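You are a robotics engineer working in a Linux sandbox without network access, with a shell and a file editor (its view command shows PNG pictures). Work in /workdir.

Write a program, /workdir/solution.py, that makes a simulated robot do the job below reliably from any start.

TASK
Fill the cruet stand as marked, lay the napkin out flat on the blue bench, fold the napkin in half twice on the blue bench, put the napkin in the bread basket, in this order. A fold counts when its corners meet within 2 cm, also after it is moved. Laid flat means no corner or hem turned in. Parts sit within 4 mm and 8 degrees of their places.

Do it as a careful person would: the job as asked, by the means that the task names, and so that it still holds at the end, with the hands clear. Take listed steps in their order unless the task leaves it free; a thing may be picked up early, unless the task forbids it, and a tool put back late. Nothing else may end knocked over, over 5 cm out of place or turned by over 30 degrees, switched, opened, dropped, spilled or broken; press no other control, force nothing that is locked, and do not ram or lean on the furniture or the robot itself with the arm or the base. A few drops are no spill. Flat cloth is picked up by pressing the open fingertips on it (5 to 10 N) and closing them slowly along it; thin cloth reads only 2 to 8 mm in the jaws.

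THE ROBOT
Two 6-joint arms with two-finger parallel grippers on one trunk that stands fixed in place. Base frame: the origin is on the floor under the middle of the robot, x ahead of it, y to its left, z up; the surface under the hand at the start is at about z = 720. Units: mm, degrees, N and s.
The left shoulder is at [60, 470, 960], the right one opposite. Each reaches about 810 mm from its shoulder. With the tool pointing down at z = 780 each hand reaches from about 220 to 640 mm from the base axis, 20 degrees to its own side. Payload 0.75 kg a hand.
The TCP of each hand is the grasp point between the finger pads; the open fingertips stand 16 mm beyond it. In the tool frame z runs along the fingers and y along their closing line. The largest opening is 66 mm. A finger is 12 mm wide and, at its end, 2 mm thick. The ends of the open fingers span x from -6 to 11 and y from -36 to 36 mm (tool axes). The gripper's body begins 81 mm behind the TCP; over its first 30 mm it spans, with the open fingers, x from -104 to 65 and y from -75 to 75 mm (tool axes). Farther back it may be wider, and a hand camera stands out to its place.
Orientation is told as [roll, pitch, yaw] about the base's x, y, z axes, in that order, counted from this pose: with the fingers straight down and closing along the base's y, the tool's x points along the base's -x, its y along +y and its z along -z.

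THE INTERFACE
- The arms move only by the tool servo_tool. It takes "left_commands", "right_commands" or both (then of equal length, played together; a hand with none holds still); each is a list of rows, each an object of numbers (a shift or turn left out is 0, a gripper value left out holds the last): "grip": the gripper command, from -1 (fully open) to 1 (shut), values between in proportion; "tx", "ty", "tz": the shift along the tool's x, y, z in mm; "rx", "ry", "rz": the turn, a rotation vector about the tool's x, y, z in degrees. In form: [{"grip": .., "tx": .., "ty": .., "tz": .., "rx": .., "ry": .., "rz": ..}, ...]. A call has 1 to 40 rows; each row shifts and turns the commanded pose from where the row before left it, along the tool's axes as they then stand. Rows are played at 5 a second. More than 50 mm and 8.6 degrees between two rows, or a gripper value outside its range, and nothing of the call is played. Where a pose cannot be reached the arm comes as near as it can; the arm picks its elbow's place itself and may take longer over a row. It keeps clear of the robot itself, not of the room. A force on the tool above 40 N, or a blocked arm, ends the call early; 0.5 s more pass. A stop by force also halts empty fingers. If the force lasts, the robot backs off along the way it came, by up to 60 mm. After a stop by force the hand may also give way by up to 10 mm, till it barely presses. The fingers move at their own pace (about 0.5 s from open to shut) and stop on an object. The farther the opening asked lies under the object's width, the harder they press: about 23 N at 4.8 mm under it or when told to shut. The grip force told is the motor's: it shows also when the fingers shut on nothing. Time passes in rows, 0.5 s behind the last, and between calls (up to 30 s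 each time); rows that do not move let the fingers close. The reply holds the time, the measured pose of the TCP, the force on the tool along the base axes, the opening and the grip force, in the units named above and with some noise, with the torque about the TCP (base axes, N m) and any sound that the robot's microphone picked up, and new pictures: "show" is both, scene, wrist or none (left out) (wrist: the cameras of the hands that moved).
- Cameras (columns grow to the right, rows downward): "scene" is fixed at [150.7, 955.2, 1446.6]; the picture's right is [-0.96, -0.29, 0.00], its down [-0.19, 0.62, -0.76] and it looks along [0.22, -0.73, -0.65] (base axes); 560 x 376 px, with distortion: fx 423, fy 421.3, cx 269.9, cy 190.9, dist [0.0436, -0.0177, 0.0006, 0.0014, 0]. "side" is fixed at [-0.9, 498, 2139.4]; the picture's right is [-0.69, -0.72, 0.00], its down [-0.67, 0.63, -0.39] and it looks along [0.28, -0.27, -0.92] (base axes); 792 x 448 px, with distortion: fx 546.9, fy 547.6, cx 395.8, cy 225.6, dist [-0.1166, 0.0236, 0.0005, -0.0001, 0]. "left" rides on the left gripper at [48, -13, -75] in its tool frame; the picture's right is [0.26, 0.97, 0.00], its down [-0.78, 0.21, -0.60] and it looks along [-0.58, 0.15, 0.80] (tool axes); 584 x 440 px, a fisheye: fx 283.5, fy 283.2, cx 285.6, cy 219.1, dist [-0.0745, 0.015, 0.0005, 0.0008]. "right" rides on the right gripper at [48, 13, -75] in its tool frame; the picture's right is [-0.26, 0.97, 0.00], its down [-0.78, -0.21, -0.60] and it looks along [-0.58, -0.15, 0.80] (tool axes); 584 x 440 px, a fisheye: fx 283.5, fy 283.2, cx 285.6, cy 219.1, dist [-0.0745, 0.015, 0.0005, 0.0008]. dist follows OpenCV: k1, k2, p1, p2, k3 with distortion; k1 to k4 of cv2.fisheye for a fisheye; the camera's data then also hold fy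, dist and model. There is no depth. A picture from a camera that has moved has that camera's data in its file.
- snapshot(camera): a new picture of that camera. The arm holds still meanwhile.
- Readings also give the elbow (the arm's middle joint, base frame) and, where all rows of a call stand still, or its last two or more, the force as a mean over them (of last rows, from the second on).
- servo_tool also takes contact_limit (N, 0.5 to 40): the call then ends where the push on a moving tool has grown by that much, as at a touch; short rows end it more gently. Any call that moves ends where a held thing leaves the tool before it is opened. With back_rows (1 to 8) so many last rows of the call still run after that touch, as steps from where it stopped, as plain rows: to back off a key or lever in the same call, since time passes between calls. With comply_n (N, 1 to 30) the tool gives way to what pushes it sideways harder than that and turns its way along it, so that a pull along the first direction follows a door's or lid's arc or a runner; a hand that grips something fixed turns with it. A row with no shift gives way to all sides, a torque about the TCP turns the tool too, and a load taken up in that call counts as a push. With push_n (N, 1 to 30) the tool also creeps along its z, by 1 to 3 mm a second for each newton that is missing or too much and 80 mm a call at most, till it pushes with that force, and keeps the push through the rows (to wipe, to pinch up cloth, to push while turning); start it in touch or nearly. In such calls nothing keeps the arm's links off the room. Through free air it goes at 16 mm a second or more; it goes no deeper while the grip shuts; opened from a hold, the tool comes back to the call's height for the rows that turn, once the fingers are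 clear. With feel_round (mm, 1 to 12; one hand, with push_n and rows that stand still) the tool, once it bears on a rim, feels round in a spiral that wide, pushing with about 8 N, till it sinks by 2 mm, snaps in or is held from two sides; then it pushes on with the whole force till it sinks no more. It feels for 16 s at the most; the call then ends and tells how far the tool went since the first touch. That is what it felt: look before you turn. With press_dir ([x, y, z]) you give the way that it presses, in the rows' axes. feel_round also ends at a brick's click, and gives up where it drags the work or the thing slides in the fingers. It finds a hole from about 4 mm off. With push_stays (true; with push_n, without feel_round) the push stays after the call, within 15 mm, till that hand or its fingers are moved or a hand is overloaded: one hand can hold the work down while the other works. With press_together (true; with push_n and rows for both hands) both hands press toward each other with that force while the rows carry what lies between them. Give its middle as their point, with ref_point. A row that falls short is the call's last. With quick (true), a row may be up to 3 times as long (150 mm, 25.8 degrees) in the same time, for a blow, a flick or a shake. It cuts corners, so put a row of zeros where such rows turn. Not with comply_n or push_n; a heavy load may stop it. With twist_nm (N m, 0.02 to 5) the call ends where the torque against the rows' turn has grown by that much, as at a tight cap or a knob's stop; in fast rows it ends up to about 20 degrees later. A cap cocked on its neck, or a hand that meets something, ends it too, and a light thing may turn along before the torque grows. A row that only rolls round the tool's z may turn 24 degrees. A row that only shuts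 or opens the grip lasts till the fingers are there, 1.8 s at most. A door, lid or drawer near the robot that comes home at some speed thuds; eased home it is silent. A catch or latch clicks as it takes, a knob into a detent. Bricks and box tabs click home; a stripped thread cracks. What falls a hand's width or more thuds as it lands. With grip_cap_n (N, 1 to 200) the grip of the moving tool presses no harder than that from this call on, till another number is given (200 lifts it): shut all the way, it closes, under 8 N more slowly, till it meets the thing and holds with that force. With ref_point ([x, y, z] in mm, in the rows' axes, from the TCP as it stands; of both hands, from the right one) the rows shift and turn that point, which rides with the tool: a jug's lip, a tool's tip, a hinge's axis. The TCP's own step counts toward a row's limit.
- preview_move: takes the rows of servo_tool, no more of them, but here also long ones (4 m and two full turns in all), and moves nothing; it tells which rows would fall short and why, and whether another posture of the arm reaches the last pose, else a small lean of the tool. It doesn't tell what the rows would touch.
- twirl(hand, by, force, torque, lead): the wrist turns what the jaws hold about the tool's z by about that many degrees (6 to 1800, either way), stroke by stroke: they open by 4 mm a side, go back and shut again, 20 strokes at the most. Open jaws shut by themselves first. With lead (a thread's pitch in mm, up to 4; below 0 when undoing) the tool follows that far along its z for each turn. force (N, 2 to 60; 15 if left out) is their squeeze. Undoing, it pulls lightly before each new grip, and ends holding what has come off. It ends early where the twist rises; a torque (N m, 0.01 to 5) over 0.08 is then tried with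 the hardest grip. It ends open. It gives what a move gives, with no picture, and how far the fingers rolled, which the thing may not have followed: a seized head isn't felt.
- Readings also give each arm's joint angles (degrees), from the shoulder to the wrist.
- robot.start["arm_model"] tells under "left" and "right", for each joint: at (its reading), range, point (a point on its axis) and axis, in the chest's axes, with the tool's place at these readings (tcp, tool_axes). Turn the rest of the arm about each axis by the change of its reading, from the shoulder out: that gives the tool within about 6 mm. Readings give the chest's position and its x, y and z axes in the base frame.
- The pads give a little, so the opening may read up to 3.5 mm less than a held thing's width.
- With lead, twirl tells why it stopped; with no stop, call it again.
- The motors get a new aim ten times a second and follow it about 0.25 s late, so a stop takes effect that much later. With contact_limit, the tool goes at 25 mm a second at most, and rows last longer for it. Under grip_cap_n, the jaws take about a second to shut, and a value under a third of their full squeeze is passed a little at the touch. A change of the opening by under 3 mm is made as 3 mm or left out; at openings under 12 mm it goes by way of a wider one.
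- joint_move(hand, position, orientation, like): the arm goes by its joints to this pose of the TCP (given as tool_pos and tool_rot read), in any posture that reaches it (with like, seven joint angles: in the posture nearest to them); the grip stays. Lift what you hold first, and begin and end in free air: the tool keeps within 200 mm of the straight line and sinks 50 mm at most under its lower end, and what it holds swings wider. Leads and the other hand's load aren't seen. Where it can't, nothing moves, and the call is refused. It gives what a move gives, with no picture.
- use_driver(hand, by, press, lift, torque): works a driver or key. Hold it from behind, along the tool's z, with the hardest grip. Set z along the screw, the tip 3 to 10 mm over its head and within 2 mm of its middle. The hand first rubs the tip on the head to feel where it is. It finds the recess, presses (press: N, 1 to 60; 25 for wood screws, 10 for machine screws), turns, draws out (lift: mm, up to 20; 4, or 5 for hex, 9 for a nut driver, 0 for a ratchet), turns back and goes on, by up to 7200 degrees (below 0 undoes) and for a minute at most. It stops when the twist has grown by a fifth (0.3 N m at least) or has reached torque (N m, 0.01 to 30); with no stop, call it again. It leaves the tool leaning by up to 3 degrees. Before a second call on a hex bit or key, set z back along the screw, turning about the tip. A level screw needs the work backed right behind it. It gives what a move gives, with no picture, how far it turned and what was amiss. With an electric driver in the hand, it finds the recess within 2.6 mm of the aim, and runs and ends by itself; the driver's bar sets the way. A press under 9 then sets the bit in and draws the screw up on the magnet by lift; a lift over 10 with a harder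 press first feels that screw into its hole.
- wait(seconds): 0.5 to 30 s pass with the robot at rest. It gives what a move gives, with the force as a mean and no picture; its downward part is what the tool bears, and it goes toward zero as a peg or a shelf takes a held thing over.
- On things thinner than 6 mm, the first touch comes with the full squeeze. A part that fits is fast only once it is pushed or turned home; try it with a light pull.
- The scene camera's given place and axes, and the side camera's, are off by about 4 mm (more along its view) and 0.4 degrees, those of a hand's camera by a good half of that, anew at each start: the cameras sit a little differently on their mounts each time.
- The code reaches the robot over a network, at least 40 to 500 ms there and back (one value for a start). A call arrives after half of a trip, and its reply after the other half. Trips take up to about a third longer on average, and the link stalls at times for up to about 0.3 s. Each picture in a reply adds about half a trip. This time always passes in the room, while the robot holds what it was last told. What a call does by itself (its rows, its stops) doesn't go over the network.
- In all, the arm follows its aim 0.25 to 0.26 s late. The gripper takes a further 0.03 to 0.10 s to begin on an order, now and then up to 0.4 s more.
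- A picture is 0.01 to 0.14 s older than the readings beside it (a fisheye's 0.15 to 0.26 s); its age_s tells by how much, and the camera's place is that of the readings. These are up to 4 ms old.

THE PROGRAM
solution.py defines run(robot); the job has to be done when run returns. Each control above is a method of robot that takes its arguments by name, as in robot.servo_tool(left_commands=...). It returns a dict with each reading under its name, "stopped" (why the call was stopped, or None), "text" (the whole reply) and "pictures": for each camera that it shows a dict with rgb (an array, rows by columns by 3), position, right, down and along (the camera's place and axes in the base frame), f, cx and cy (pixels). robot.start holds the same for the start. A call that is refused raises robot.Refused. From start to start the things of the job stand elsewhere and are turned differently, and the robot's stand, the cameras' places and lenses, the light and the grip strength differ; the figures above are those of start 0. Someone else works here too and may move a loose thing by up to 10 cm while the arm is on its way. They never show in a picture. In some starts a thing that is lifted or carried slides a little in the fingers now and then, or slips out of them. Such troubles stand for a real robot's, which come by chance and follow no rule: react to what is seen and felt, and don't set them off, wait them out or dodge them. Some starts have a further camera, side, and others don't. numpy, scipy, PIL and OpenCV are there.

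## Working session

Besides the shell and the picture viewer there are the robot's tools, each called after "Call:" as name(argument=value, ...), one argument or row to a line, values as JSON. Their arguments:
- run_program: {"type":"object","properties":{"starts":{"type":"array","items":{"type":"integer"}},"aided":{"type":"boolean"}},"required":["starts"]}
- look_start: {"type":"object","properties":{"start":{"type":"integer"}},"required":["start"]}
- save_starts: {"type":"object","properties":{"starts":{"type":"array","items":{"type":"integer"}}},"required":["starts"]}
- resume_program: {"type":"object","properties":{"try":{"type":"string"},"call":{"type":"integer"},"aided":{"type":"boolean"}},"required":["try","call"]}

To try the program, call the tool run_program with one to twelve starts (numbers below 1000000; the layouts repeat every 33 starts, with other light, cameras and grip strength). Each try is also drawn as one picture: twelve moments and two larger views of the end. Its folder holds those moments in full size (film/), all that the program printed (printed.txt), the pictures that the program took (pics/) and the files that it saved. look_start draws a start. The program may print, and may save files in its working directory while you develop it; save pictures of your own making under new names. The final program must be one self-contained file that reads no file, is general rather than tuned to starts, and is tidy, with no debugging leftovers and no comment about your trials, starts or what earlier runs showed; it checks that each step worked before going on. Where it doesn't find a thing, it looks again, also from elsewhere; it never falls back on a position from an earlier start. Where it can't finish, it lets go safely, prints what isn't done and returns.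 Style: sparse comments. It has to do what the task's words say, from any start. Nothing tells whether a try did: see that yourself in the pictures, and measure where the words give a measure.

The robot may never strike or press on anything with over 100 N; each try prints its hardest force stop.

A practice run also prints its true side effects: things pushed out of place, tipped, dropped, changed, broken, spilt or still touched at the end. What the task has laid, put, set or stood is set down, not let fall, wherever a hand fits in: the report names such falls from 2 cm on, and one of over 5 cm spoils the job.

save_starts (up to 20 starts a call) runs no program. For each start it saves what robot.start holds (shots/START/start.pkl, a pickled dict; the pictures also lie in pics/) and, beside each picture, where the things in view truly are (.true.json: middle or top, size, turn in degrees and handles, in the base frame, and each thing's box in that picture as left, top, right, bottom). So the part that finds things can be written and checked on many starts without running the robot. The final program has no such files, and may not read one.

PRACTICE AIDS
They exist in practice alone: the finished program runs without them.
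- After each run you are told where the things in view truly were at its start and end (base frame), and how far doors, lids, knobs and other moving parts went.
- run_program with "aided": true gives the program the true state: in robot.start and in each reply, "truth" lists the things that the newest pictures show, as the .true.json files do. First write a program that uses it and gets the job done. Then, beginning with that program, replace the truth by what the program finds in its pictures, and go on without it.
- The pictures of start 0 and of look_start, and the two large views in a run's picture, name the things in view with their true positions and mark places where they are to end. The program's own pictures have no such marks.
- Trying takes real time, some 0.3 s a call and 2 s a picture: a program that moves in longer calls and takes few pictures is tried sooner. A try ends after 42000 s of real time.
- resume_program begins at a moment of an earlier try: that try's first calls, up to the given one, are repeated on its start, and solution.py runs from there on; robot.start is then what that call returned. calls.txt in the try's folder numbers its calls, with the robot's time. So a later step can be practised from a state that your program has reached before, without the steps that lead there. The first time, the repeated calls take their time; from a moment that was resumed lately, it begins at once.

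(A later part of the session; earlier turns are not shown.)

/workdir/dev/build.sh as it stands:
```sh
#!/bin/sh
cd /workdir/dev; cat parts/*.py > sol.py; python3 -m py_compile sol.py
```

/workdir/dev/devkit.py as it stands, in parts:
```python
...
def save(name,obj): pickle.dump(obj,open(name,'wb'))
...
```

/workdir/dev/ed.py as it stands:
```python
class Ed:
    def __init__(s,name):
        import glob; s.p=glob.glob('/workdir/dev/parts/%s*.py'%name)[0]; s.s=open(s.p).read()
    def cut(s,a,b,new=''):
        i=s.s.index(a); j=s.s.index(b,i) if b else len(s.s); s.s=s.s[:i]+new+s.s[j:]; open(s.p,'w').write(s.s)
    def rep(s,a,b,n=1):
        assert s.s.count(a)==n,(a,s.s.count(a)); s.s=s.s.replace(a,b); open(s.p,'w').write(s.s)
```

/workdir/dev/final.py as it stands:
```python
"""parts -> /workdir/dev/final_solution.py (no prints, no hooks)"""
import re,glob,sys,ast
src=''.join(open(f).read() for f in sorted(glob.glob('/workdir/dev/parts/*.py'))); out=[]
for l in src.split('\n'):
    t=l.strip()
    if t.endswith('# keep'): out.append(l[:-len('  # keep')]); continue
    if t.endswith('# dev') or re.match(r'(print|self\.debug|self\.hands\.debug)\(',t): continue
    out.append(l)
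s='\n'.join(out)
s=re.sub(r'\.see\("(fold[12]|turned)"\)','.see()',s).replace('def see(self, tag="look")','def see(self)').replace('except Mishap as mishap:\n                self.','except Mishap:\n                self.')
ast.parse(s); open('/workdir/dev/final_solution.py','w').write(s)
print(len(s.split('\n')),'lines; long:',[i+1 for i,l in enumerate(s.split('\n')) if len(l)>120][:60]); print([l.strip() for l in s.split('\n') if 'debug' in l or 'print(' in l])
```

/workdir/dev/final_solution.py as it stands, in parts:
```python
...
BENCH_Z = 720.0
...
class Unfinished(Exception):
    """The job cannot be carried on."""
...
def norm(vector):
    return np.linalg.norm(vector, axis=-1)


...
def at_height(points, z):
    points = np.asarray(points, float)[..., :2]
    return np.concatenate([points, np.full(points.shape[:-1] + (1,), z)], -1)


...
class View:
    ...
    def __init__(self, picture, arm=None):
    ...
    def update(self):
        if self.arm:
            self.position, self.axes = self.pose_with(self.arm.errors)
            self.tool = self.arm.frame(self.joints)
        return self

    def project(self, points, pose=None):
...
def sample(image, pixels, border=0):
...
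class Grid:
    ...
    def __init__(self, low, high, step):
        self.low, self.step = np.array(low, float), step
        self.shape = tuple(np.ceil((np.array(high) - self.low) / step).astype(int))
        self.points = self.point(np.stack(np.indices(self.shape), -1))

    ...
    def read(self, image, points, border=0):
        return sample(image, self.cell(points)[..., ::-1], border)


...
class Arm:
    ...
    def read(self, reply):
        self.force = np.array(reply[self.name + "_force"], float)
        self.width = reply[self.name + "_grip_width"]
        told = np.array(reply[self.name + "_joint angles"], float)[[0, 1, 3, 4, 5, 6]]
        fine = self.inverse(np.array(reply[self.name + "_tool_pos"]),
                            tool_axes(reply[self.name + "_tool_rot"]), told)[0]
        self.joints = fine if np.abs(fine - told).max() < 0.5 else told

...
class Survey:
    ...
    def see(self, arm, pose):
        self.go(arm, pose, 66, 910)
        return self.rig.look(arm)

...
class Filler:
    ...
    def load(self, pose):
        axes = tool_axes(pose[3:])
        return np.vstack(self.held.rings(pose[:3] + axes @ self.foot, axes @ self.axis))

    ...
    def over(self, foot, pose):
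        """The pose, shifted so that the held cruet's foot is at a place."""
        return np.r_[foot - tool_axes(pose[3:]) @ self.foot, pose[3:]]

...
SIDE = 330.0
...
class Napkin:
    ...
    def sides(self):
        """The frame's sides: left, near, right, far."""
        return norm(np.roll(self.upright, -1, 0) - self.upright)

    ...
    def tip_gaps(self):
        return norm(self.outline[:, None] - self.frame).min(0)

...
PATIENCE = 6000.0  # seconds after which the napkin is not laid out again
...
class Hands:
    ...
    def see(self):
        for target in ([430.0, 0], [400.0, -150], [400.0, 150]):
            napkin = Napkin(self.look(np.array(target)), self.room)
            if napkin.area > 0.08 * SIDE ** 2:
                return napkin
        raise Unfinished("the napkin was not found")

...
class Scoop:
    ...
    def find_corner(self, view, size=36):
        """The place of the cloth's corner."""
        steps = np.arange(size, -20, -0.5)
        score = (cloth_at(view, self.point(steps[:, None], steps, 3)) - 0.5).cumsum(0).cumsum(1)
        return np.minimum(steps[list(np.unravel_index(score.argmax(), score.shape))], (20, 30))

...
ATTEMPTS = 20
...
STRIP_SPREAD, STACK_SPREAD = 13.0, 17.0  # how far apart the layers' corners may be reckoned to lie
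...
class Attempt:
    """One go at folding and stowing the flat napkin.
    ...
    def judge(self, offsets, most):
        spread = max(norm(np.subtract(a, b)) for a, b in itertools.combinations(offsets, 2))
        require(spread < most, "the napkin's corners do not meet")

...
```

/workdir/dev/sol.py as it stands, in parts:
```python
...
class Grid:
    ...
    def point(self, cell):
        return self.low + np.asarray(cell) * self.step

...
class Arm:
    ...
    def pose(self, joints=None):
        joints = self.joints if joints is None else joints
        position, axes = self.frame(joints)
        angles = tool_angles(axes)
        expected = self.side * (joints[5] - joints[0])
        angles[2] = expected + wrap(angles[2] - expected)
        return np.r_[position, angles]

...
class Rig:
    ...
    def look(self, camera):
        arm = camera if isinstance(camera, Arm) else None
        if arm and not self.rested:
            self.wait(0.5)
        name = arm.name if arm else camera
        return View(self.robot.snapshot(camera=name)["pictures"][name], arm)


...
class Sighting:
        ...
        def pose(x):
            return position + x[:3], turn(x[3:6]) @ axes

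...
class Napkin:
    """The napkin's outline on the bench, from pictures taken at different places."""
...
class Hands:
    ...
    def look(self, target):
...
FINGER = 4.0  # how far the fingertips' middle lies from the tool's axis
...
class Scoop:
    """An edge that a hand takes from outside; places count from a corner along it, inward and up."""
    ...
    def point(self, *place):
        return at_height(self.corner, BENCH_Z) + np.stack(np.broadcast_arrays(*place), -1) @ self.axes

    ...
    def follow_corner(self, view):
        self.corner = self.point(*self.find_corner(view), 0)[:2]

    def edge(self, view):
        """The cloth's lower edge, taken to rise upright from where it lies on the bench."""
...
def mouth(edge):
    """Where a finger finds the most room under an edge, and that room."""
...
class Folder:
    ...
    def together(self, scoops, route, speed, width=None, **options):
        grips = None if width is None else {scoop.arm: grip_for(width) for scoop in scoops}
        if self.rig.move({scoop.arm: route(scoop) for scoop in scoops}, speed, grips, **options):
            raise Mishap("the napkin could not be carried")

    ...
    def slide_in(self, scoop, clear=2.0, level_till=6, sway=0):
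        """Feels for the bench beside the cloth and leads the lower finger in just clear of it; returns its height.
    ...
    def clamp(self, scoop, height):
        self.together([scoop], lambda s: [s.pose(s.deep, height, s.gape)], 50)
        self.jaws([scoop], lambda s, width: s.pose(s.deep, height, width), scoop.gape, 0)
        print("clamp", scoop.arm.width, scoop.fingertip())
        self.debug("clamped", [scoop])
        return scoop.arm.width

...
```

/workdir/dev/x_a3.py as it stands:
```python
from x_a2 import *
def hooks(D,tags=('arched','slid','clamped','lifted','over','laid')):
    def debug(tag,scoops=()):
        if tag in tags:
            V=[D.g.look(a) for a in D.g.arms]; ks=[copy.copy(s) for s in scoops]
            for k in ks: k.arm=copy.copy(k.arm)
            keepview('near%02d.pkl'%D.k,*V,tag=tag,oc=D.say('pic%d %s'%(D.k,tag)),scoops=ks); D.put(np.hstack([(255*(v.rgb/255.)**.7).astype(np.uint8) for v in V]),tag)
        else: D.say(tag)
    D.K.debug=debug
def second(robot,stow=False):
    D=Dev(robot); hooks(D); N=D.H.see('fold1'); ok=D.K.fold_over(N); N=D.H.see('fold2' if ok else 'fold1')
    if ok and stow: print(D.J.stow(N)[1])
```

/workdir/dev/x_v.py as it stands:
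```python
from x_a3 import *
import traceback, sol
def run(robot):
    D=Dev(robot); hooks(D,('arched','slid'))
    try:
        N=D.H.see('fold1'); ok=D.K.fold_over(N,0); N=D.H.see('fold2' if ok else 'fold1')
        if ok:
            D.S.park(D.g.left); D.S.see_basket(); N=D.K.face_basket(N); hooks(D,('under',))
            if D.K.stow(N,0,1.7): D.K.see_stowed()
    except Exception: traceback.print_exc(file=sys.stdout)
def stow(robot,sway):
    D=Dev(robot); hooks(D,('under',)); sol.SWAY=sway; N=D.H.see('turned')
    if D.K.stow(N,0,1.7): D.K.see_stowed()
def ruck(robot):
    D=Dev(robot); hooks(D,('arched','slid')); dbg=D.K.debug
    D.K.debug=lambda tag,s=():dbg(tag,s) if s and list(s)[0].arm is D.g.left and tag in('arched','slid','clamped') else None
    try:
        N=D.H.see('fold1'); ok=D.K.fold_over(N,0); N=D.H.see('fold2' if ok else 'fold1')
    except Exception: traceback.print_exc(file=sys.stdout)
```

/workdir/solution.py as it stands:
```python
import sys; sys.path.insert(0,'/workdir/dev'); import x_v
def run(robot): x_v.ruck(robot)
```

Call:
resume_program(
  try="157_start79",
  call=530,
  aided=true,
)

```text
start 79: the program ran to its end; ended at 924 s after 94 calls; force stops 0; side effects: cs basket was pushed out of place; picture: runs/159_start79/film.png
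truly, at the start (base frame, mm): cruet stand middle [234.0, 306.0, 798.0], turned -98.0 degrees; oil flask middle [539.0, 453.0, 783.0], turned 42.0 degrees; vinegar flask middle [413.0, 376.0, 783.0], turned 113.0 degrees; salt shaker middle [412.0, 523.0, 752.0], turned -50.0 degrees; pepper shaker middle [565.0, 165.0, 752.0], turned -130.0 degrees; toothpick pot middle [445.0, 262.0, 753.0], turned 147.0 degrees; napkin middle [377.0, 78.0, 740.0], its own corners [[325.0, 77.0, 730.0], [384.0, -19.0, 722.0], [369.0, 91.0, 768.0], [355.0, 195.0, 721.0]], 16% lying open; blue bench top [390.0, 60.0, 720.0], turned -90.0 degrees; bread basket top [305.0, -260.0, 726.0], turned -90.0 degrees; bread basket middle [305.0, -260.0, 735.0], turned -90.0 degrees
truly, at the end (base frame, mm): cruet stand middle [314.0, 344.0, 798.0], turned -97.0 degrees; oil flask middle [347.0, 384.0, 791.0], turned -21.0 degrees; vinegar flask middle [337.0, 298.0, 791.0], turned 107.0 degrees; salt shaker middle [285.0, 405.0, 760.0], turned -99.0 degrees; pepper shaker middle [271.0, 292.0, 760.0], turned -64.0 degrees; toothpick pot middle [278.0, 348.0, 761.0], turned -130.0 degrees; napkin middle [509.0, 1.0, 724.0], its own corners [[583.0, -82.0, 730.0], [589.0, -75.0, 721.0], [591.0, -73.0, 724.0], [575.0, -77.0, 729.0]], 26% lying open; blue bench top [390.0, 60.0, 720.0], turned -90.0 degrees; bread basket top [393.0, -374.0, 726.0], turned -89.0 degrees; bread basket middle [393.0, -374.0, 735.0], turned -89.0 degrees
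 798 pic0 fold1 [[258, -66, 6], [589, -75, 1], [593, -74, 4], [268, -67, 3]] 0.5 top 13 gaps [5, 10]
   seen 0.506 [331. 163. 338. 168.]  [6. 7. 3. 3.] [6. 4.] [14, 14, 16, 12] [162. 170.]
corner [1.  3.5]
mouth [14.8 -7.5  7.8] 62.76296905192964 5.477651964279274
[0.0, -0.5, 0.1] [-0.2, -0.0, 1.5] [1.2, -0.0, 1.3] [1.1, -0.3, 0.7] [0.2, -0.5, 0.1] [-0.0, -1.0, 0.2] [-0.1, 0.2, 1.7] [-0.9, -0.2, 1.0] [0.7, 0.6, 3.3] clamp 2.3 [37.  24.   4.9]
corner [ 9.5 22. ]
under 0.0
 854 pic1 arched [[269, -67, 23], [588, -75, 1], [592, -74, 4], [283, -70, 22]] 0.48 top 23 gaps [5, 14]
corner [-2.5  6.5]
mouth [ 0.6 -1.5  5.7] (np.float64(15.64039385961376), np.float64(0.3801468416261393))
 865 pic2 slid [[268, -67, 22], [588, -75, 1], [592, -74, 4], [283, -70, 22]] 0.48 top 22 gaps [5, 15]
[1.1, 1.3, 3.0] [-0.3, -0.1, 1.1] [0.4, 0.0, 0.1] [1.4, 0.1, 0.2] [1.6, -0.6, 0.4] [3.1, -0.7, 0.1] [2.8, -0.9, 0.2] clamp 1.8 [24.3 15.   6.9]
 877 clamped [[268, -68, 21], [588, -75, 1], [592, -74, 4], [283, -70, 21]] 0.48 top 21 gaps [5, 15]
lag 14 0.93567454244047
lag 7 2.1578891922237755
lag 0 6.2542993421344315
under 0.0
left 22.051162929119442
corner [-2. -2.]
corner [2.  4.5]
tips [array([2.2, 2.7, 0.4]), array([1.9, 1.2, 1.6])]
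 921 pic3 fold2 [[583, -82, 10], [589, -75, 1], [591, -73, 4], [575, -77, 9]] 0.26 top 32 gaps [12, 13, 4, 9, 16, 17]
   seen 0.258 [167. 168. 167. 169.]  [3. 2. 3. 4.] [2. 2.] [12, 14, 14, 12]
```

```bash
cd /workdir/dev; python3 - <<'E'
from PIL import Image
import numpy as np
R='../runs/159_start79/'
a=[np.array(Image.open(R+'top%02d.png'%k).convert('RGB')) for k in (1,2,3)]
t=[np.array(Image.fromarray(x[0:300,100:460]).resize((720,600),Image.BICUBIC)) for x in a[:2]]+[np.array(Image.fromarray(a[2]).resize((600,600)))]
Image.fromarray(np.hstack(t)).save('o.png')
E
uptime; ps aux --sort=-%cpu | head -4 | cut -c1-150
```

```text
 12:01:40 up 1 day,  4:08,  0 users,  load average: 0.05, 0.07, 0.07
USER       PID %CPU %MEM    VSZ   RSS TTY      STAT START   TIME COMMAND
root         1  0.3  0.3  69992 15964 ?        S<Ll Jan03   5:42 /process_api --firecracker-init --addr 0.0.0.0:2024 --max-ws-buffer-size 32768 --bloc
root     19399  0.1  0.0      0     0 ?        I    11:46   0:01 [kdamond.0]
```

View /workdir/dev/o.png

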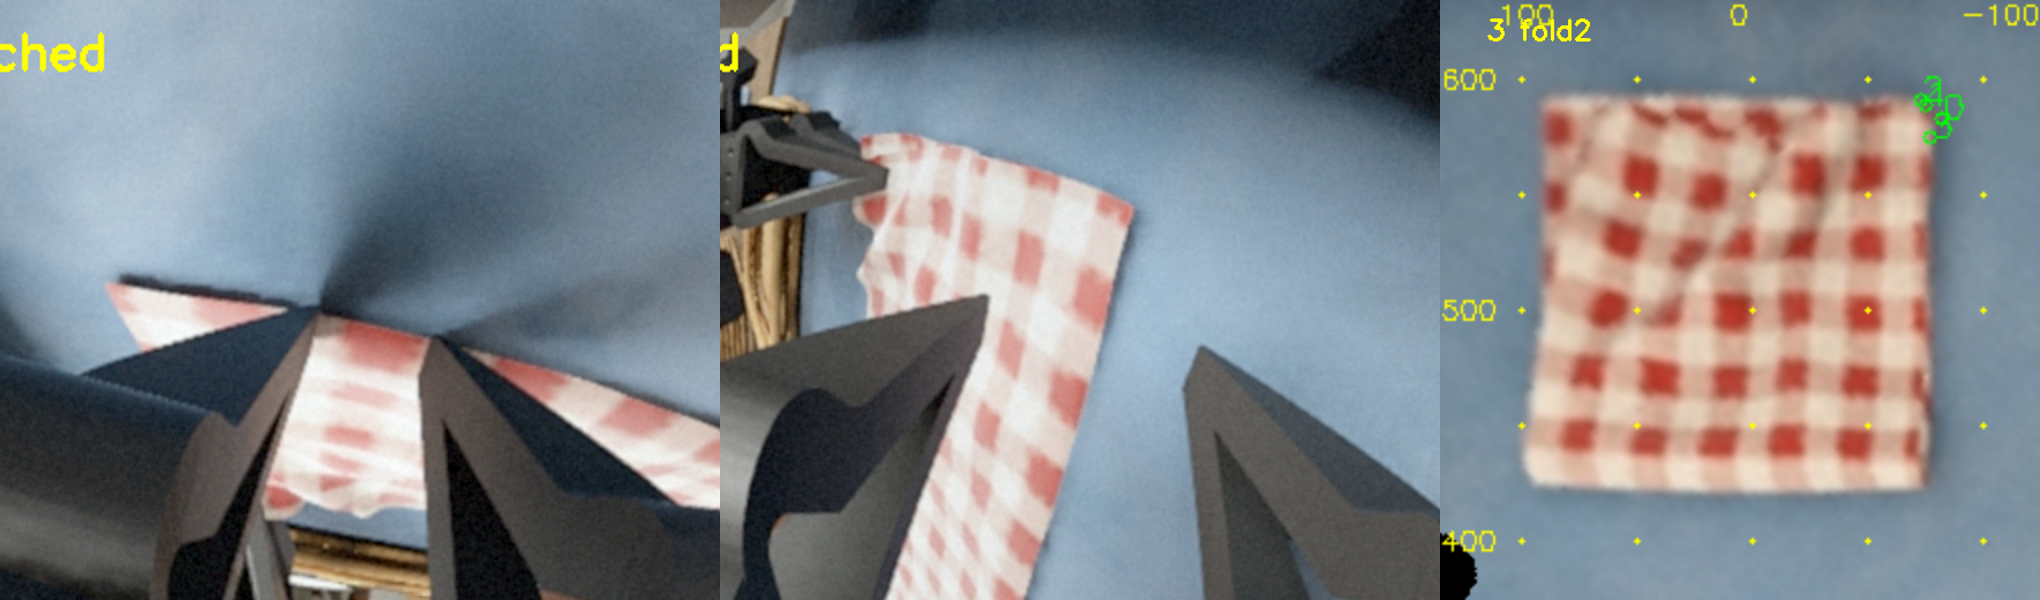

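```bash
cd /workdir/dev; python3 - <<'E'
from ed import Ed
e=Ed('75'); e.rep("scoop.pose(14, height, 0, -90, 52, ahead=14)","scoop.pose(20, height, 0, -90, 52, ahead=14)")
E
bash build.sh; cat >> x_v.py <<'E'
def ruck2(robot):
    D=Dev(robot); g,K=D.g,D.K
    def debug(tag,s=()):
        if tag=='arched': D.put(g.look(g.left).rgb,tag)
    K.debug=debug
    N=Napkin(D.H.look(np.array([430.,0])),D.room); fl,nl,nr,fr=N.upright; s=Scoop(g.left,nl,fl-nl,N.middle,40,14); s.grasp=24
    K.together([s],lambda s:[s.pose(-30,200,0,-45,46),s.pose(-16,80,0,-45,46),s.pose(-26,14,s.gape)],200,s.gape); s.follow_corner(g.look(g.left))
    for gather in (30,46):
        K.ruck(s,gather)
        K.together([s],lambda s:[s.pose(-16,80,0,-45,46),s.pose(-26,14,s.gape)],150,s.gape); v=g.look(g.left); s.follow_corner(v); e=s.edge(v); print(e[0],mouth(e),e[::8,2].round(1)); D.put(v.rgb)
        if mouth(e)[1]>2: break
    s.corner,s.grasp=s.point(0,min(e[0,1],4),0)[:2],mouth(e)[0]+FINGER
    floor=K.slide_in(s,0); s.grasp=24; K.clamp(s,floor+3)
E
sed -i 's/x_v.ruck(robot)/x_v.ruck2(robot)/' ../solution.py
```

```text
(no output)
```

Call:
resume_program(
  try="157_start79",
  call=530,
  aided=true,
)

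```text
start 79: the program ran to its end; ended at 842 s after 33 calls; force stops 0; side effects: cs basket was pushed out of place; cs napkin is still touched; picture: runs/160_start79/film.png
truly, at the start (base frame, mm): cruet stand middle [234.0, 306.0, 798.0], turned -98.0 degrees; oil flask middle [539.0, 453.0, 783.0], turned 42.0 degrees; vinegar flask middle [413.0, 376.0, 783.0], turned 113.0 degrees; salt shaker middle [412.0, 523.0, 752.0], turned -50.0 degrees; pepper shaker middle [565.0, 165.0, 752.0], turned -130.0 degrees; toothpick pot middle [445.0, 262.0, 753.0], turned 147.0 degrees; napkin middle [377.0, 78.0, 740.0], its own corners [[325.0, 77.0, 730.0], [384.0, -19.0, 722.0], [369.0, 91.0, 768.0], [355.0, 195.0, 721.0]], 16% lying open; blue bench top [390.0, 60.0, 720.0], turned -90.0 degrees; bread basket top [305.0, -260.0, 726.0], turned -90.0 degrees; bread basket middle [305.0, -260.0, 735.0], turned -90.0 degrees
truly, at the end (base frame, mm): cruet stand middle [314.0, 344.0, 798.0], turned -97.0 degrees; oil flask middle [347.0, 384.0, 791.0], turned -21.0 degrees; vinegar flask middle [337.0, 298.0, 791.0], turned 107.0 degrees; salt shaker middle [285.0, 405.0, 760.0], turned -99.0 degrees; pepper shaker middle [271.0, 292.0, 760.0], turned -64.0 degrees; toothpick pot middle [278.0, 348.0, 761.0], turned -130.0 degrees; napkin middle [427.0, 6.0, 722.0], its own corners [[259.0, -68.0, 726.0], [588.0, -74.0, 721.0], [591.0, -73.0, 724.0], [268.0, -65.0, 723.0]], 49% lying open; blue bench top [390.0, 60.0, 720.0], turned -90.0 degrees; bread basket top [393.0, -374.0, 726.0], turned -89.0 degrees; bread basket middle [393.0, -374.0, 735.0], turned -89.0 degrees
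corner [2. 8.]
corner [11.  -7.5]
[ 5.  -0.5  1. ] (np.float64(31.00000000001686), np.float64(13.730883229023526)) [ 1.   2.3  5.5 11.2 16.7 18.9  2.3  1.7  1.   1.   1.7  3.   4.2  5.5]
[0.1, 0.3, 0.1] [1.7, 0.9, 2.3] [1.3, 1.5, 0.3] [1.9, -0.0, 0.3] [1.9, -0.9, -0.0] [2.8, -1.8, 0.2] [0.8, 0.4, 0.2] clamp 2.0 [22.7 13.4  5.7]
```

```bash
cd /workdir/dev; python3 - <<'E'
from PIL import Image
import numpy as np,glob
a=[np.array(Image.open(f).convert('RGB')) for f in sorted(glob.glob('../runs/160_start79/top*.png'))]
t=[np.array(Image.fromarray(x[0:300,100:460]).resize((540,450),Image.BICUBIC)) for x in a]
Image.fromarray(np.hstack(t)).save('o.png')
E
```

```text
(no output)
```

View /workdir/dev/o.png

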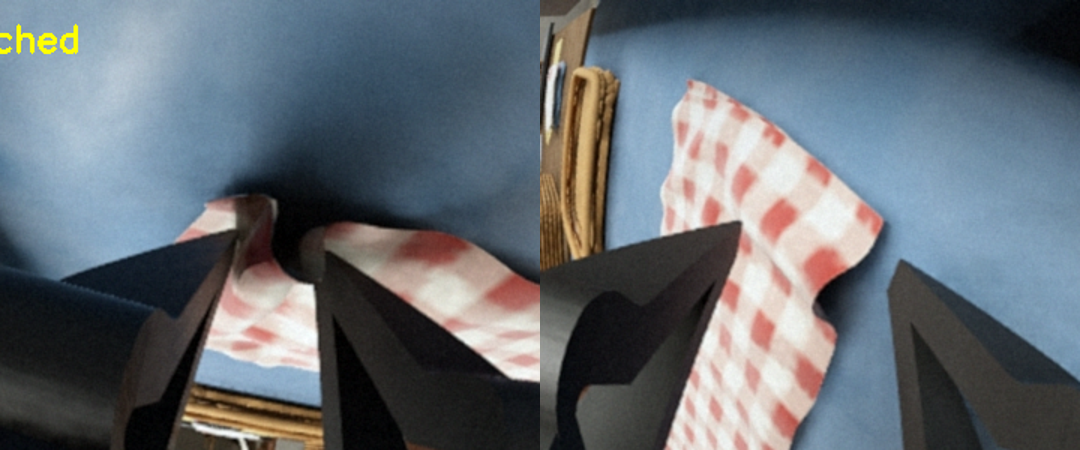

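```bash
cd /workdir/dev; python3 - <<'E'
from ed import Ed
e=Ed('75'); e.rep("for gather in (0, 30, 44, 52)","for gather in (0, 25, 32, 42)")
e.rep('''        self.together([scoop], lambda s: [s.pose(-16, 80, 0, -45, 46), over(50)''','''        self.together([scoop], lambda s: [s.pose(0, 40)], 100)
        self.together([scoop], lambda s: [s.pose(-16, 80, 0, -45, 46), over(50)''')
e.rep("end.corner = end.corner + end.find_corner(rig.look(end.arm))[0] * end.along","end.corner = end.corner + np.clip(end.find_corner(rig.look(end.arm))[0], -6, 12) * end.along")
E
bash build.sh; python3 final.py; cp final_solution.py ../solution.py; python3 -m pyflakes ../solution.py 2>&1 | head
for r in ../runs/15[3-9]_*; do echo $r $(ls -tr --time-style=+%T -l $r/ck_* 2>/dev/null | awk '{print $6}' | sed -n '1p;$p') $(stat -c %y $r/calls.txt | cut -c12-19) $(tail -1 $r/calls.txt | cut -c1-30); done
```

```text
3190 lines; long: []
['print("Stopped: %s. Not done: %s." % (trouble, "; ".join(list(steps)[index:])))', 'print("The cruet stand is filled and the folded napkin is in the bread basket.")']
python3.13: No module named pyflakes
../runs/153_start70 07:23:20 07:24:04 00:00:00 481 746.0 s wait
../runs/154_start70 07:25:26 07:26:39 00:00:00 493 775.6 s wait
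../runs/155_start73 07:39:27 08:22:37 00:00:00 1249 2064.8 s servo_tool
../runs/155_start74 07:35:03 07:58:08 00:00:00 902 1263.7 s servo_tool
../runs/155_start75 07:33:47 08:31:21 00:00:00 1357 2076.8 s servo_tool
../runs/156_start76 08:41:06 09:23:46 00:00:00 1372 1749.4 s servo_tool
../runs/156_start77 08:41:59 08:58:42 00:00:00 595 940.5 s servo_tool
../runs/157_start78 09:34:18 10:04:22 00:00:00 902 1362.9 s servo_tool
../runs/157_start79 09:34:20 11:12:45 00:00:00 2146 3272.2 s servo_tool
../runs/157_start80 09:35:20 11:19:15 00:00:00 2281 3513.6 s servo_tool
../runs/158_start79 11:46:58 11:54:59 00:00:00 695 999.8 s wait
../runs/159_start79 11:56:29 12:01:07 00:00:00 624 923.5 s wait
```

```bash
cd /workdir/runs; python3 - <<'E'
import glob,os,collections,time,re
G=collections.defaultdict(list)
for r in glob.glob('*_start*'): G[int(r.split('_')[0])].append(r)
for k in sorted(G):
    if len(G[k])<4: continue
    rows=[]
    for r in sorted(G[k]):
        fs=sorted((os.path.getmtime(f),float(os.path.basename(f).split('_')[1])) for f in glob.glob(r+'/ck_*'))
        if len(fs)>1: rows.append((r.split('start')[1],fs[0],fs[-1]))
    if not rows: print(k,len(G[k]),'no ck'); continue
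    t0=min(a[0] for _,a,_ in rows)
    print(k,len(G[k]),' '.join('%s:[%d-%dmin %d-%ds %.1f]'%(n,(a[0]-t0)/60,(b[0]-t0)/60,a[1],b[1],(b[0]-a[0])/max(b[1]-a[1],1)) for n,a,b in rows))
E
free -m; df -h /workdir | tail -1; du -sh /workdir/runs/157_start79
```

```text
4 4 no ck
8 10 no ck
53 12 no ck
55 6 no ck
56 6 0:[0-19min 287-684s 3.0] 1:[1-20min 405-869s 2.5] 12:[0-19min 314-777s 2.5] 5:[4-22min 561-961s 2.6]
57 6 3:[1-76min 405-2037s 2.8] 6:[0-29min 324-881s 3.1] 8:[0-57min 288-1492s 2.9]
90 6 10:[0-79min 455-2151s 2.8] 11:[0-74min 390-2237s 2.4] 14:[0-61min 402-1839s 2.5] 16:[1-2min 494-532s 0.9] 17:[0-28min 445-1073s 2.6]
93 6 19:[0-57min 98-1427s 2.6] 22:[0-62min 89-1372s 2.9] 27:[0-52min 89-1359s 2.5]
100 4 no ck
102 6 24:[0-49min 87-1483s 2.1] 25:[0-61min 83-1839s 2.1] 28:[0-51min 91-1694s 1.9] 29:[0-69min 102-2072s 2.1] 31:[0-72min 114-2192s 2.1] 32:[0-66min 101-2027s 2.1]
120 6 34:[0-97min 95-2021s 3.0] 36:[0-125min 83-2029s 3.9] 37:[0-113min 96-2035s 3.5] 40:[0-115min 96-2053s 3.5] 43:[0-115min 88-2001s 3.6] 45:[0-123min 86-2233s 3.5]
135 6 35:[0-50min 104-1460s 2.2] 38:[0-63min 82-1481s 2.7] 41:[0-65min 88-1676s 2.5] 44:[0-57min 83-1476s 2.5] 46:[0-59min 84-1516s 2.5] 60:[0-62min 96-1603s 2.5]
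136 6 47:[0-52min 84-1471s 2.3] 48:[0-53min 82-1504s 2.3] 49:[0-52min 86-1490s 2.3] 51:[0-55min 106-1696s 2.1] 52:[0-55min 109-1684s 2.1]
137 6 53:[3-38min 588-1466s 2.4] 54:[0-48min 376-1572s 2.4] 55:[4-31min 628-1460s 2.0] 56:[0-42min 360-1579s 2.1] 57:[0-43min 290-1450s 2.2] 58:[0-41min 377-1535s 2.1]
147 6 59:[0-40min 327-1303s 2.4] 61:[2-36min 424-1499s 1.9] 62:[3-48min 534-1720s 2.3] 63:[3-34min 504-1574s 1.8] 64:[0-39min 261-1367s 2.1] 65:[1-36min 353-1309s 2.2]
148 4 67:[0-26min 443-1186s 2.1] 68:[1-20min 458-1056s 2.0] 69:[0-71min 404-2630s 1.9]
151 4 70:[0-48min 388-2046s 1.7] 71:[0-22min 352-1060s 1.9] 72:[0-15min 416-843s 2.1]
               total        used        free      shared  buff/cache   available
Mem:            3984         382        3491          13         378        3601
Swap:              0           0           0
/dev/vda        252G   14G   68G  17% /
298M	/workdir/runs/157_start79
```

```bash
cd /workdir/runs; for r in 53_* 8_start*; do echo $r $(find $r -type f -newermt 2020-01-01 -printf '%TT\n' | sort | cut -c1-8 | sed -n '1p;$p') $(tail -1 $r/calls.txt | cut -c1-20); done
```

```text
53_*
8_start*find: ‘53_*’: No such file or directory
tail: cannot open '53_*/calls.txt' for reading: No such file or directory
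find: ‘8_start*’: No such file or directory
tail: cannot open '8_start*/calls.txt' for reading: No such file or directory
```

```bash
cd /workdir/runs; for r in 053_* 008_*; do echo $r $(find $r -type f -newermt 2020-01-01 -printf '%TT\n' | sort | cut -c1-8 | sed -n '1p;$p') $(tail -1 $r/calls.txt | cut -c1-20); done; cd ../dev; sed -n '/def spread(self/,/def stroke/p' parts/70_cloth.py
```

```text
053_start1 20:17:39 20:19:34 70 104.5 s snapshot
053_start13 20:17:19 20:19:08 70 93.7 s snapshot
053_start15 20:17:47 20:19:30 70 93.8 s snapshot
053_start2 20:17:18 20:18:59 70 86.5 s snapshot
053_start21 20:17:43 20:19:27 70 89.8 s snapshot
053_start23 20:17:43 20:19:35 70 103.9 s snapshot
053_start26 20:17:46 20:19:25 70 83.5 s snapshot
053_start30 20:17:14 20:19:09 70 98.9 s snapshot
053_start4 20:17:19 20:19:10 70 100.3 s snapshot
053_start5 20:17:18 20:19:00 70 90.5 s snapshot
053_start7 20:17:19 20:19:07 70 95.2 s snapshot
053_start9 20:17:47 20:19:28 70 84.2 s snapshot
008_start13 14:24:19 14:24:32 8 13.8 s snapshot
008_start15 14:24:21 14:24:32 8 12.3 s snapshot
008_start18 14:24:20 14:24:32 8 12.1 s snapshot
008_start20 14:24:19 14:24:32 8 12.9 s snapshot
008_start21 14:24:35 14:24:46 8 12.7 s snapshot
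008_start23 14:24:35 14:24:46 8 13.8 s snapshot
008_start26 14:24:18 14:25:00 35 46.9 s snapshot
008_start30 14:24:19 14:24:32 8 13.5 s snapshot
008_start4 14:24:36 14:24:47 8 13.6 s snapshot
008_start5 14:24:35 14:25:18 37 52.3 s snapshot
    def spread(self, holds, route, way, flip):
        """Lifts the napkin by two tips, draws it taut between them and lays it out."""
        self.take(holds)
        self.carry(holds, route[:1], 90)
        self.carry(holds, route[1:])
        span = self.stretch(holds, norm(holds[0].shut - holds[1].shut))
        lay = self.lay_route(holds, span, way, flip)
        if lay is None:
            raise Mishap("the napkin could not be carried")
        self.carry(holds, [[raised(pose, 30) for pose in lay[0]], lay[0]])
        self.rig.settle(self.rig.arms, 4, 2)
        self.debug("start")
        self.carry(holds, lay[1:], 120)
        self.debug("laid")
        self.land(holds, lay[-1], 0 if flip else way)

    def plan_trail(self, corner, twist):
        options = [entry for arm in self.rig.arms for entry in self.corner_holds(arm, corner)]
        for _, hold in sorted(options, key=lambda entry: entry[0]):
            side = hold.arm.side
            first = np.array([290.0, -150 * side])
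            for last in np.array([[570, 220], [570, 180], [570, 140], [520, 140]]) * [1, side]:
                hold.spin = wrap(heading(first - last) - hold.inward + twist)
                hold.last_pitch = self.laying_pitch(hold, last, 50)
                if hold.last_pitch is None:
                    continue
                above = np.array([400.0, 0])
                route = [[hold.carried(hold.shut, 60)], [hold.carried(hold.shut + 0.5 * (above - hold.shut), 300)],
                         [hold.carried(above, 450, hold.spin / 2, 0)], [hold.carried(first, 440, hold.spin, 0)],
                         [hold.carried(first + 0.2 * (last - first), 340, hold.spin, 0)],
                         [hold.carried(last, 30, hold.spin, hold.last_pitch)]]
                if self.fits([hold], route):
                    return [hold], route
        return None

    def trail(self, holds, route):
        """Lifts the napkin by one tip till it hangs, and draws it out across the bench."""
        self.survey.park(self.rig.other(holds[0].arm))
        self.take(holds)
        self.carry(holds, route[:1], 90)
        self.carry(holds, route[1:4])
        self.debug("start")
        self.carry(holds, route[4:], 130)
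        self.land(holds, route[-1])

    def open_out(self, napkin, last, shun, flip, twist, daring):
        """Lays the napkin out anew; shun tells how much corners near the last points are avoided.

        With flip its other face comes up; with a twist it is laid on its edge, so that a fold falls open.
        """
        def worth(corner):
            trailing = min([norm(corner.tip - point) for point in last], default=0) > 200
            usual = np.clip(corner.trueness, 0, 0.8) + 0.3 * (corner.opening < 105) + shun * trailing
            return (1 - corner.opening / 100 if twist else usual) + daring * self.chance.random()

        def edge_worth(edge):
            whole = min(norm(edge), SIDE - 20) / 30 * (napkin.area > 0.7 * SIDE ** 2)
            return whole + (norm(edge) - abs(wrap(heading(edge) - 90))) / 600

        worths = {corner: worth(corner) for corner in napkin.corners}
        corners = sorted(worths, key=worths.get, reverse=True)
        pairs = [(a, b) for a, b in itertools.permutations(corners[:6], 2) if 150 < norm(a.tip - b.tip) < 350]
        pairs.sort(key=lambda pair: sum(map(worths.get, pair)) + edge_worth(pair[0].tip - pair[1].tip), reverse=True)
        for pair in pairs if not twist and (last or napkin.area > 0.4 * SIDE ** 2) else ():
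            plan = self.plan_spread(pair, napkin.middle, flip)
            if plan:
                print("spread", [(c.tip.round().tolist(), round(float(c.trueness), 2)) for c in pair], plan[2], "FLIP" * flip, self.width)  # dev
                self.spread(*plan)
                return [tip_of(arm.goal)[:2] for arm in self.rig.arms]
        for corner, turned in itertools.product(corners, (twist, -twist) if twist else (0,)):
            plan = self.plan_trail(corner, turned)
            if plan:
                print("trail", corner.tip.round(), round(corner.trueness, 2), plan[0][0].arm.name, turned, self.width)  # dev
                self.trail(*plan)
                return [tip_of(plan[0][0].arm.goal)[:2]]
        raise Unfinished("the napkin lies where it cannot be picked up")

    def touches(self, arm, points):
        """Ways to lead the shut fingertips through points on the bench, the most upright first."""
        radial, found = heading(np.mean(points, 0) - arm.shoulder[:2]), []
        leans = [np.zeros(3)] + [np.r_[tilt * toward(radial + 90 + way), 0]
                                 for tilt in (10, 20, 30, 40) for way in range(0, 360, 45)]
        for yaw in radial + np.array([0, 45, -45, 90, -90, 135, -135]):
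            route, cost = [], 0.1 * abs(yaw - radial)
            for xy in points:
                for lean in leans:
                    pose = tipped(at_height(xy, TOUCH_Z), turn(lean) @ tool_axes([0, 0, yaw]), yaw)
                    if in_reach(arm, pose, 4) and self.room.clearance(arm, pose, 4) > 5:
                        route.append(pose)
                        cost += norm(lean) / len(points)
                        break
            if len(route) == len(points):
                found.append((cost, np.array(route)))
        return sorted(found, key=lambda entry: entry[0])

    def bear_down(self, poses, forces):
        """Sets shut fingertips on the bench; returns by how much each goal lies off its pose."""
        rig = self.rig
        rig.travel({arm: [within_reach(arm, raised(pose, 130) + [0, 40 * arm.side, 0, 0, 0, 0], 4), raised(pose, 14)]
                    for arm, pose in poses.items()},
                   200, {arm: 1 for arm in poses})
        rig.settle(list(poses), 3, 2)
        goals = self.touch_down(poses, forces)
        return {arm: goals[arm] - pose for arm, pose in poses.items()}

    def stroke(self, tracks, force=4):
```

```bash
cd /workdir/dev; python3 - <<'E'
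from ed import Ed
e=Ed('80')
e.rep("STRIP_SPREAD, STACK_SPREAD = 13.0, 17.0","STRIP_SPREAD, STACK_SPREAD = 13.0, 14.5")
e.rep('''    def __init__(self, folder):
        self.folder, self.hands, self.survey = folder, folder.hands, folder.survey
''','''    def __init__(self, folder, slack):
        self.folder, self.hands, self.survey, self.slack = folder, folder.hands, folder.survey, slack
''')
e.rep("self.bottom + self.lower], STACK_SPREAD)","self.bottom + self.lower], STACK_SPREAD + self.slack)")
e.rep('''        for _ in range(ATTEMPTS):
            attempt = Attempt(self.folder)
''','''        for count in range(ATTEMPTS):
            if self.rig.reply["time_s"] > 0.85 * PATIENCE:
                break
            attempt = Attempt(self.folder, min(count, 2.5))
''')
e=Ed('70'); e.rep("PATIENCE = 6000.0","PATIENCE = 9000.0")
E
bash build.sh; python3 final.py; grep -n "    def note" -A12 final_solution.py; cat > lint.py <<'E'
import ast,builtins,symtable,re,sys
src=open(sys.argv[1]).read(); top=symtable.symtable(src,'s','exec'); names={s.get_name() for s in top.get_symbols() if s.is_assigned() or s.is_imported()}|set(dir(builtins))
def walk(t):
    for s in t.get_symbols():
        if s.is_global() and s.is_referenced() and s.get_name() not in names: print('undefined',t.get_name(),s.get_name())
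    for c in t.get_children(): walk(c)
walk(top); tree=ast.parse(src)
for n in ast.walk(tree):
    if isinstance(n,(ast.FunctionDef,ast.ClassDef)) and len(re.findall(r'\b%s\b'%n.name,src))<2: print('unused',n.name)
    if isinstance(n,ast.FunctionDef):
        loads={m.id for m in ast.walk(n) if isinstance(m,ast.Name) and isinstance(m.ctx,ast.Load)}
        for v in {m.id for m in ast.walk(n) if isinstance(m,ast.Name) and isinstance(m.ctx,ast.Store)}|{a.arg for a in n.args.args}:
            if v not in loads and v not in('_','self'): print('unused local',n.name,v)
for s in top.get_symbols():
    if len(re.findall(r'\b%s\b'%s.get_name(),src))<2: print('unused global',s.get_name())
E
python3 lint.py final_solution.py; sed -n '/^class Filler/,/^# -----/p' final_solution.py | grep -n "def "
```

```text
3192 lines; long: []
['print("Stopped: %s. Not done: %s." % (trouble, "; ".join(list(steps)[index:])))', 'print("The cruet stand is filled and the folded napkin is in the bread basket.")']
324:    def note(self, reply):
325-        self.reply, self.rested = reply, False
326-        for arm in self.arms:
327-            arm.read(reply)
328-        return reply["stopped"]
329-
330-    def play(self, paths, grips=None, pressing=False, **options):
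331-        """Plays equally long lists of poses, one a row; returns why it was stopped, or None."""
332-        first, count = 0, len(next(iter(paths.values())))
333-        grips = {arm: np.broadcast_to((grips or {}).get(arm, arm.grip), count) for arm in paths}
334-        while first < count:
335-            last = first + int(np.ceil((count - first) / np.ceil((count - first) / 40)))
336-            commands, states = {}, {}
2:    def __init__(self, rig, survey, mover):
7:    def search(self, views):
18:    def locate(self, cruet, views, low, high, may_lie=True):
29:    def load(self, pose):
33:    def clear(self, poses, width, margin):
37:    def glide(self, goal, width=None, speed=170):
48:    def go(self, route, speed, width=None, **options):
58:    def best_turn(self, pose, pivot, width, rises, without=(), enough=7):
72:    def grasp_at(self, cruet, foot, pitch):
75:    def release_at(self, cruet, pose, foot):
78:    def plan(self, cruet, target):
89:    def look_at(self, foot, yaw):
97:    def check(self, cruet, yaw):
120:    def refit(self, cruet, views, foot, way):
126:    def pick(self, cruet, grasp):
157:    def has_slid(self, view):
167:    def let_go(self, width, rise):
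172:    def over(self, foot, pose):
176:    def aim(self, view):
188:    def sink(self, goal):
193:    def insert(self):
221:    def free_spot(self):
229:    def lower(self, pose):
239:    def set_down(self):
246:    def swing(self, goal, width=None):
264:    def across(self, cruet, foot, axis, lean):
274:    def plan_lift(self, cruet):
292:    def roll(self, cruet):
317:    def stand_up(self, cruet):
351:    def make_way(self):
359:    def next_move(self):
373:    def recover(self):
381:    def move_cruet(self, cruet, grasp, direct):
391:    def inspect(self):
400:    def fill(self, views):
427:def opening(cruet):
431:def shows(view, room, cruet):
```

```bash
cd /workdir/dev; cat > harness.txt <<'E'


def _trial():
    import time, copy, pickle, calendar, os, traceback
    at = lambda h, m: calendar.timegm((2027, 1, 4, h, m, 0))
    log, st = open("out.txt", "w", buffering=1), dict(t=0, k=0)
    def say(*a): print("%4d" % st["t"], *a, file=log)
    def now(): return max(time.time(), os.path.getmtime("out.txt"))
    say("begin", time.strftime("%H:%M"))
    SOFT, HARD = (at(@SOFT@), at(@HARD@)) if at(12, 0) < now() < at(@SOFT@) else (9e99, 9e99)
    np.set_printoptions(precision=1, suppress=True, linewidth=200)
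    def hook(cls, name, after=None, before=None):
        old = getattr(cls, name)
        def new(s, *a, **k):
            if before: before(s, *a)
            r = old(s, *a, **k)
            try:
                if after: after(s, r, *a)
            except Exception: traceback.print_exc(file=log)
            return r
        setattr(cls, name, new)
    def keep(name, views, **more):
        vs = [copy.copy(v) for v in views]
        for v in vs: v.__dict__.pop("tones", None)
        with open(name, "wb") as f:
            pickle.dump(dict(views=[{**v.__dict__, "arm": v.arm.__dict__} for v in vs], **more), f)
    def noted(s, r, reply):
        st["t"] = reply["time_s"]
        if r: say("stopped", r)
    def timely(s, *a):
        if now() > HARD and not st.get("over"):
            st["over"] = 1
            raise Unfinished("practice time is over")
    def soft(s, *a):
        if now() > SOFT:
            st["over"] = 1
            raise Unfinished("practice time is over")
    def seen(s, N, *a):
        say("pic%d" % st["k"], "%.3f" % (N.area / SIDE ** 2), N.sides.round(), N.tip_gaps.round(), np.round(N.dents), [int(t[2]) for t in N.tips], "cast", [round(float(v.arm.cast), 2) for v in st["views"]], time.strftime("%H:%M"))
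        v = st["views"][-1]; im = np.ascontiguousarray(sample(v.rgb, v.project(at_height(N.grid.points[::2, ::2], BENCH_Z + 3))))
        cv2.drawContours(im, cv2.findContours(N.mask[::2, ::2].copy(), 0, 1)[0], -1, (0, 255, 0), 1)
        cv2.imwrite("top%02d.png" % st["k"], im[::-1, ::-1, ::-1]); r = s.room
        keep("look%02d.pkl" % st["k"], st["views"], room=(r.stand, r.ledge, r.basket)); st["k"] += 1
    def near(s, N, *a): keep("near%02d_%d.pkl" % (st["k"], st["t"]), st["views"], args=a[1:])
    plain = lambda name: lambda s, r, *a: say(name, r)
    tell = lambda name: lambda s, *a: say(name)
    hook(Rig, "note", noted); hook(Rig, "look", None, timely); hook(Flattener, "lay_anew", None, soft); hook(Hands, "undo", None, soft)
    hook(Napkin, "__init__", None, lambda s, views, *a: st.update(views=views))
    hook(Hands, "see", seen); hook(Folder, "see_stowed", seen); hook(Hands, "see_near", near)
    hook(Mishap, "__init__", None, lambda s, *a: say("mishap", *a))
    hook(Attempt, "judge", None, lambda s, o, most: say("JUDGE", np.round(o, 1).tolist(), "%.1f" % max(norm(np.subtract(a, b)) for a, b in itertools.combinations(o, 2)), most))
    hook(Hands, "spread", None, lambda s, h, r, way, flip: say("spread", way, "FLIP" * flip))
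    hook(Filler, "move_cruet", None, lambda s, c, *a: say("move", c.name))
    hook(Job, "give_up", None, lambda s, *a: traceback.print_exc(file=log))
    hook(Job, "finish", None, lambda s: st.update(over=1))
    for cls, names in ((Hands, "curl_of take_ridge smooth_out unfurl uncurl stretch"), (Folder, "clamp has_all tauten"), (Scoop, "find_corner")):
        for name in names.split(): hook(cls, name, plain(name))
    for cls, names in ((Hands, "trail undo halve"), (Folder, "ruck take_hems take_crease let_go turn_stack stow"), (Filler, "stand_up roll recover search"), (Job, "clear_bench finish")):
        for name in names.split(): hook(cls, name, None, tell(name))


_run = run


def run(robot):
    _trial()
    _run(robot)
E
(cat final_solution.py; sed 's/@SOFT@/14, 54/g; s/@HARD@/15, 7/g' harness.txt) > ../solution.py
mkdir -p /tmp/t && cd /tmp/t && python3 -W ignore - <<'E'
import sys,pickle,glob,types; sys.path[:0]=['/workdir','/workdir/dev']
import solution as S, numpy as np
class R:
    class Refused(Exception): pass
    start=pickle.load(open(sorted(glob.glob('/workdir/shots/*/start.pkl'))[0],'rb'))
    def servo_tool(s,**k): raise s.Refused('dry')
    wait=snapshot=joint_move=servo_tool
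S.run(R())
d=pickle.load(open('/workdir/runs/157_start80/look70.pkl','rb'))
for v in d['views']: v.arm.cast=1.15
h=S.Hands(None,types.SimpleNamespace(room=d['room'])); h.look=lambda t:d['views']; h.see()
try: S.Attempt.judge(None,[[0,0],np.array([20,0])],13)
except S.Mishap as e: print('M',e)
print(open('out.txt').read()[-500:]); print(glob.glob('*'))
E
```

```text
Stopped: dry. Not done: filling the cruet stand; making room on the bench; spreading and folding the napkin and putting it in the basket; putting the stand and the basket back.
M the napkin's corners do not meet
ay(paths, grips, **options)
           ~~~~~~~~~^^^^^^^^^^^^^^^^^^^^^^^^^
  File "/workdir/solution.py", line 339, in play
    stopped = self.note(self.robot.servo_tool(**commands, **options))
                        ~~~~~~~~~~~~~~~~~~~~~^^^^^^^^^^^^^^^^^^^^^^^
  File "<stdin>", line 6, in servo_tool
R.Refused: dry
   0 pic0 1.005 [332. 330. 330. 333.] [9. 6. 3. 4.] [5. 6.] [24, 15, 15, 16] cast [1.15, 1.15] 12:05
   0 JUDGE [[0, 0], [20, 0]] 20.0 13
   0 mishap the napkin's corners do not meet

['look00.pkl', 'out.txt', 'top00.png']
```

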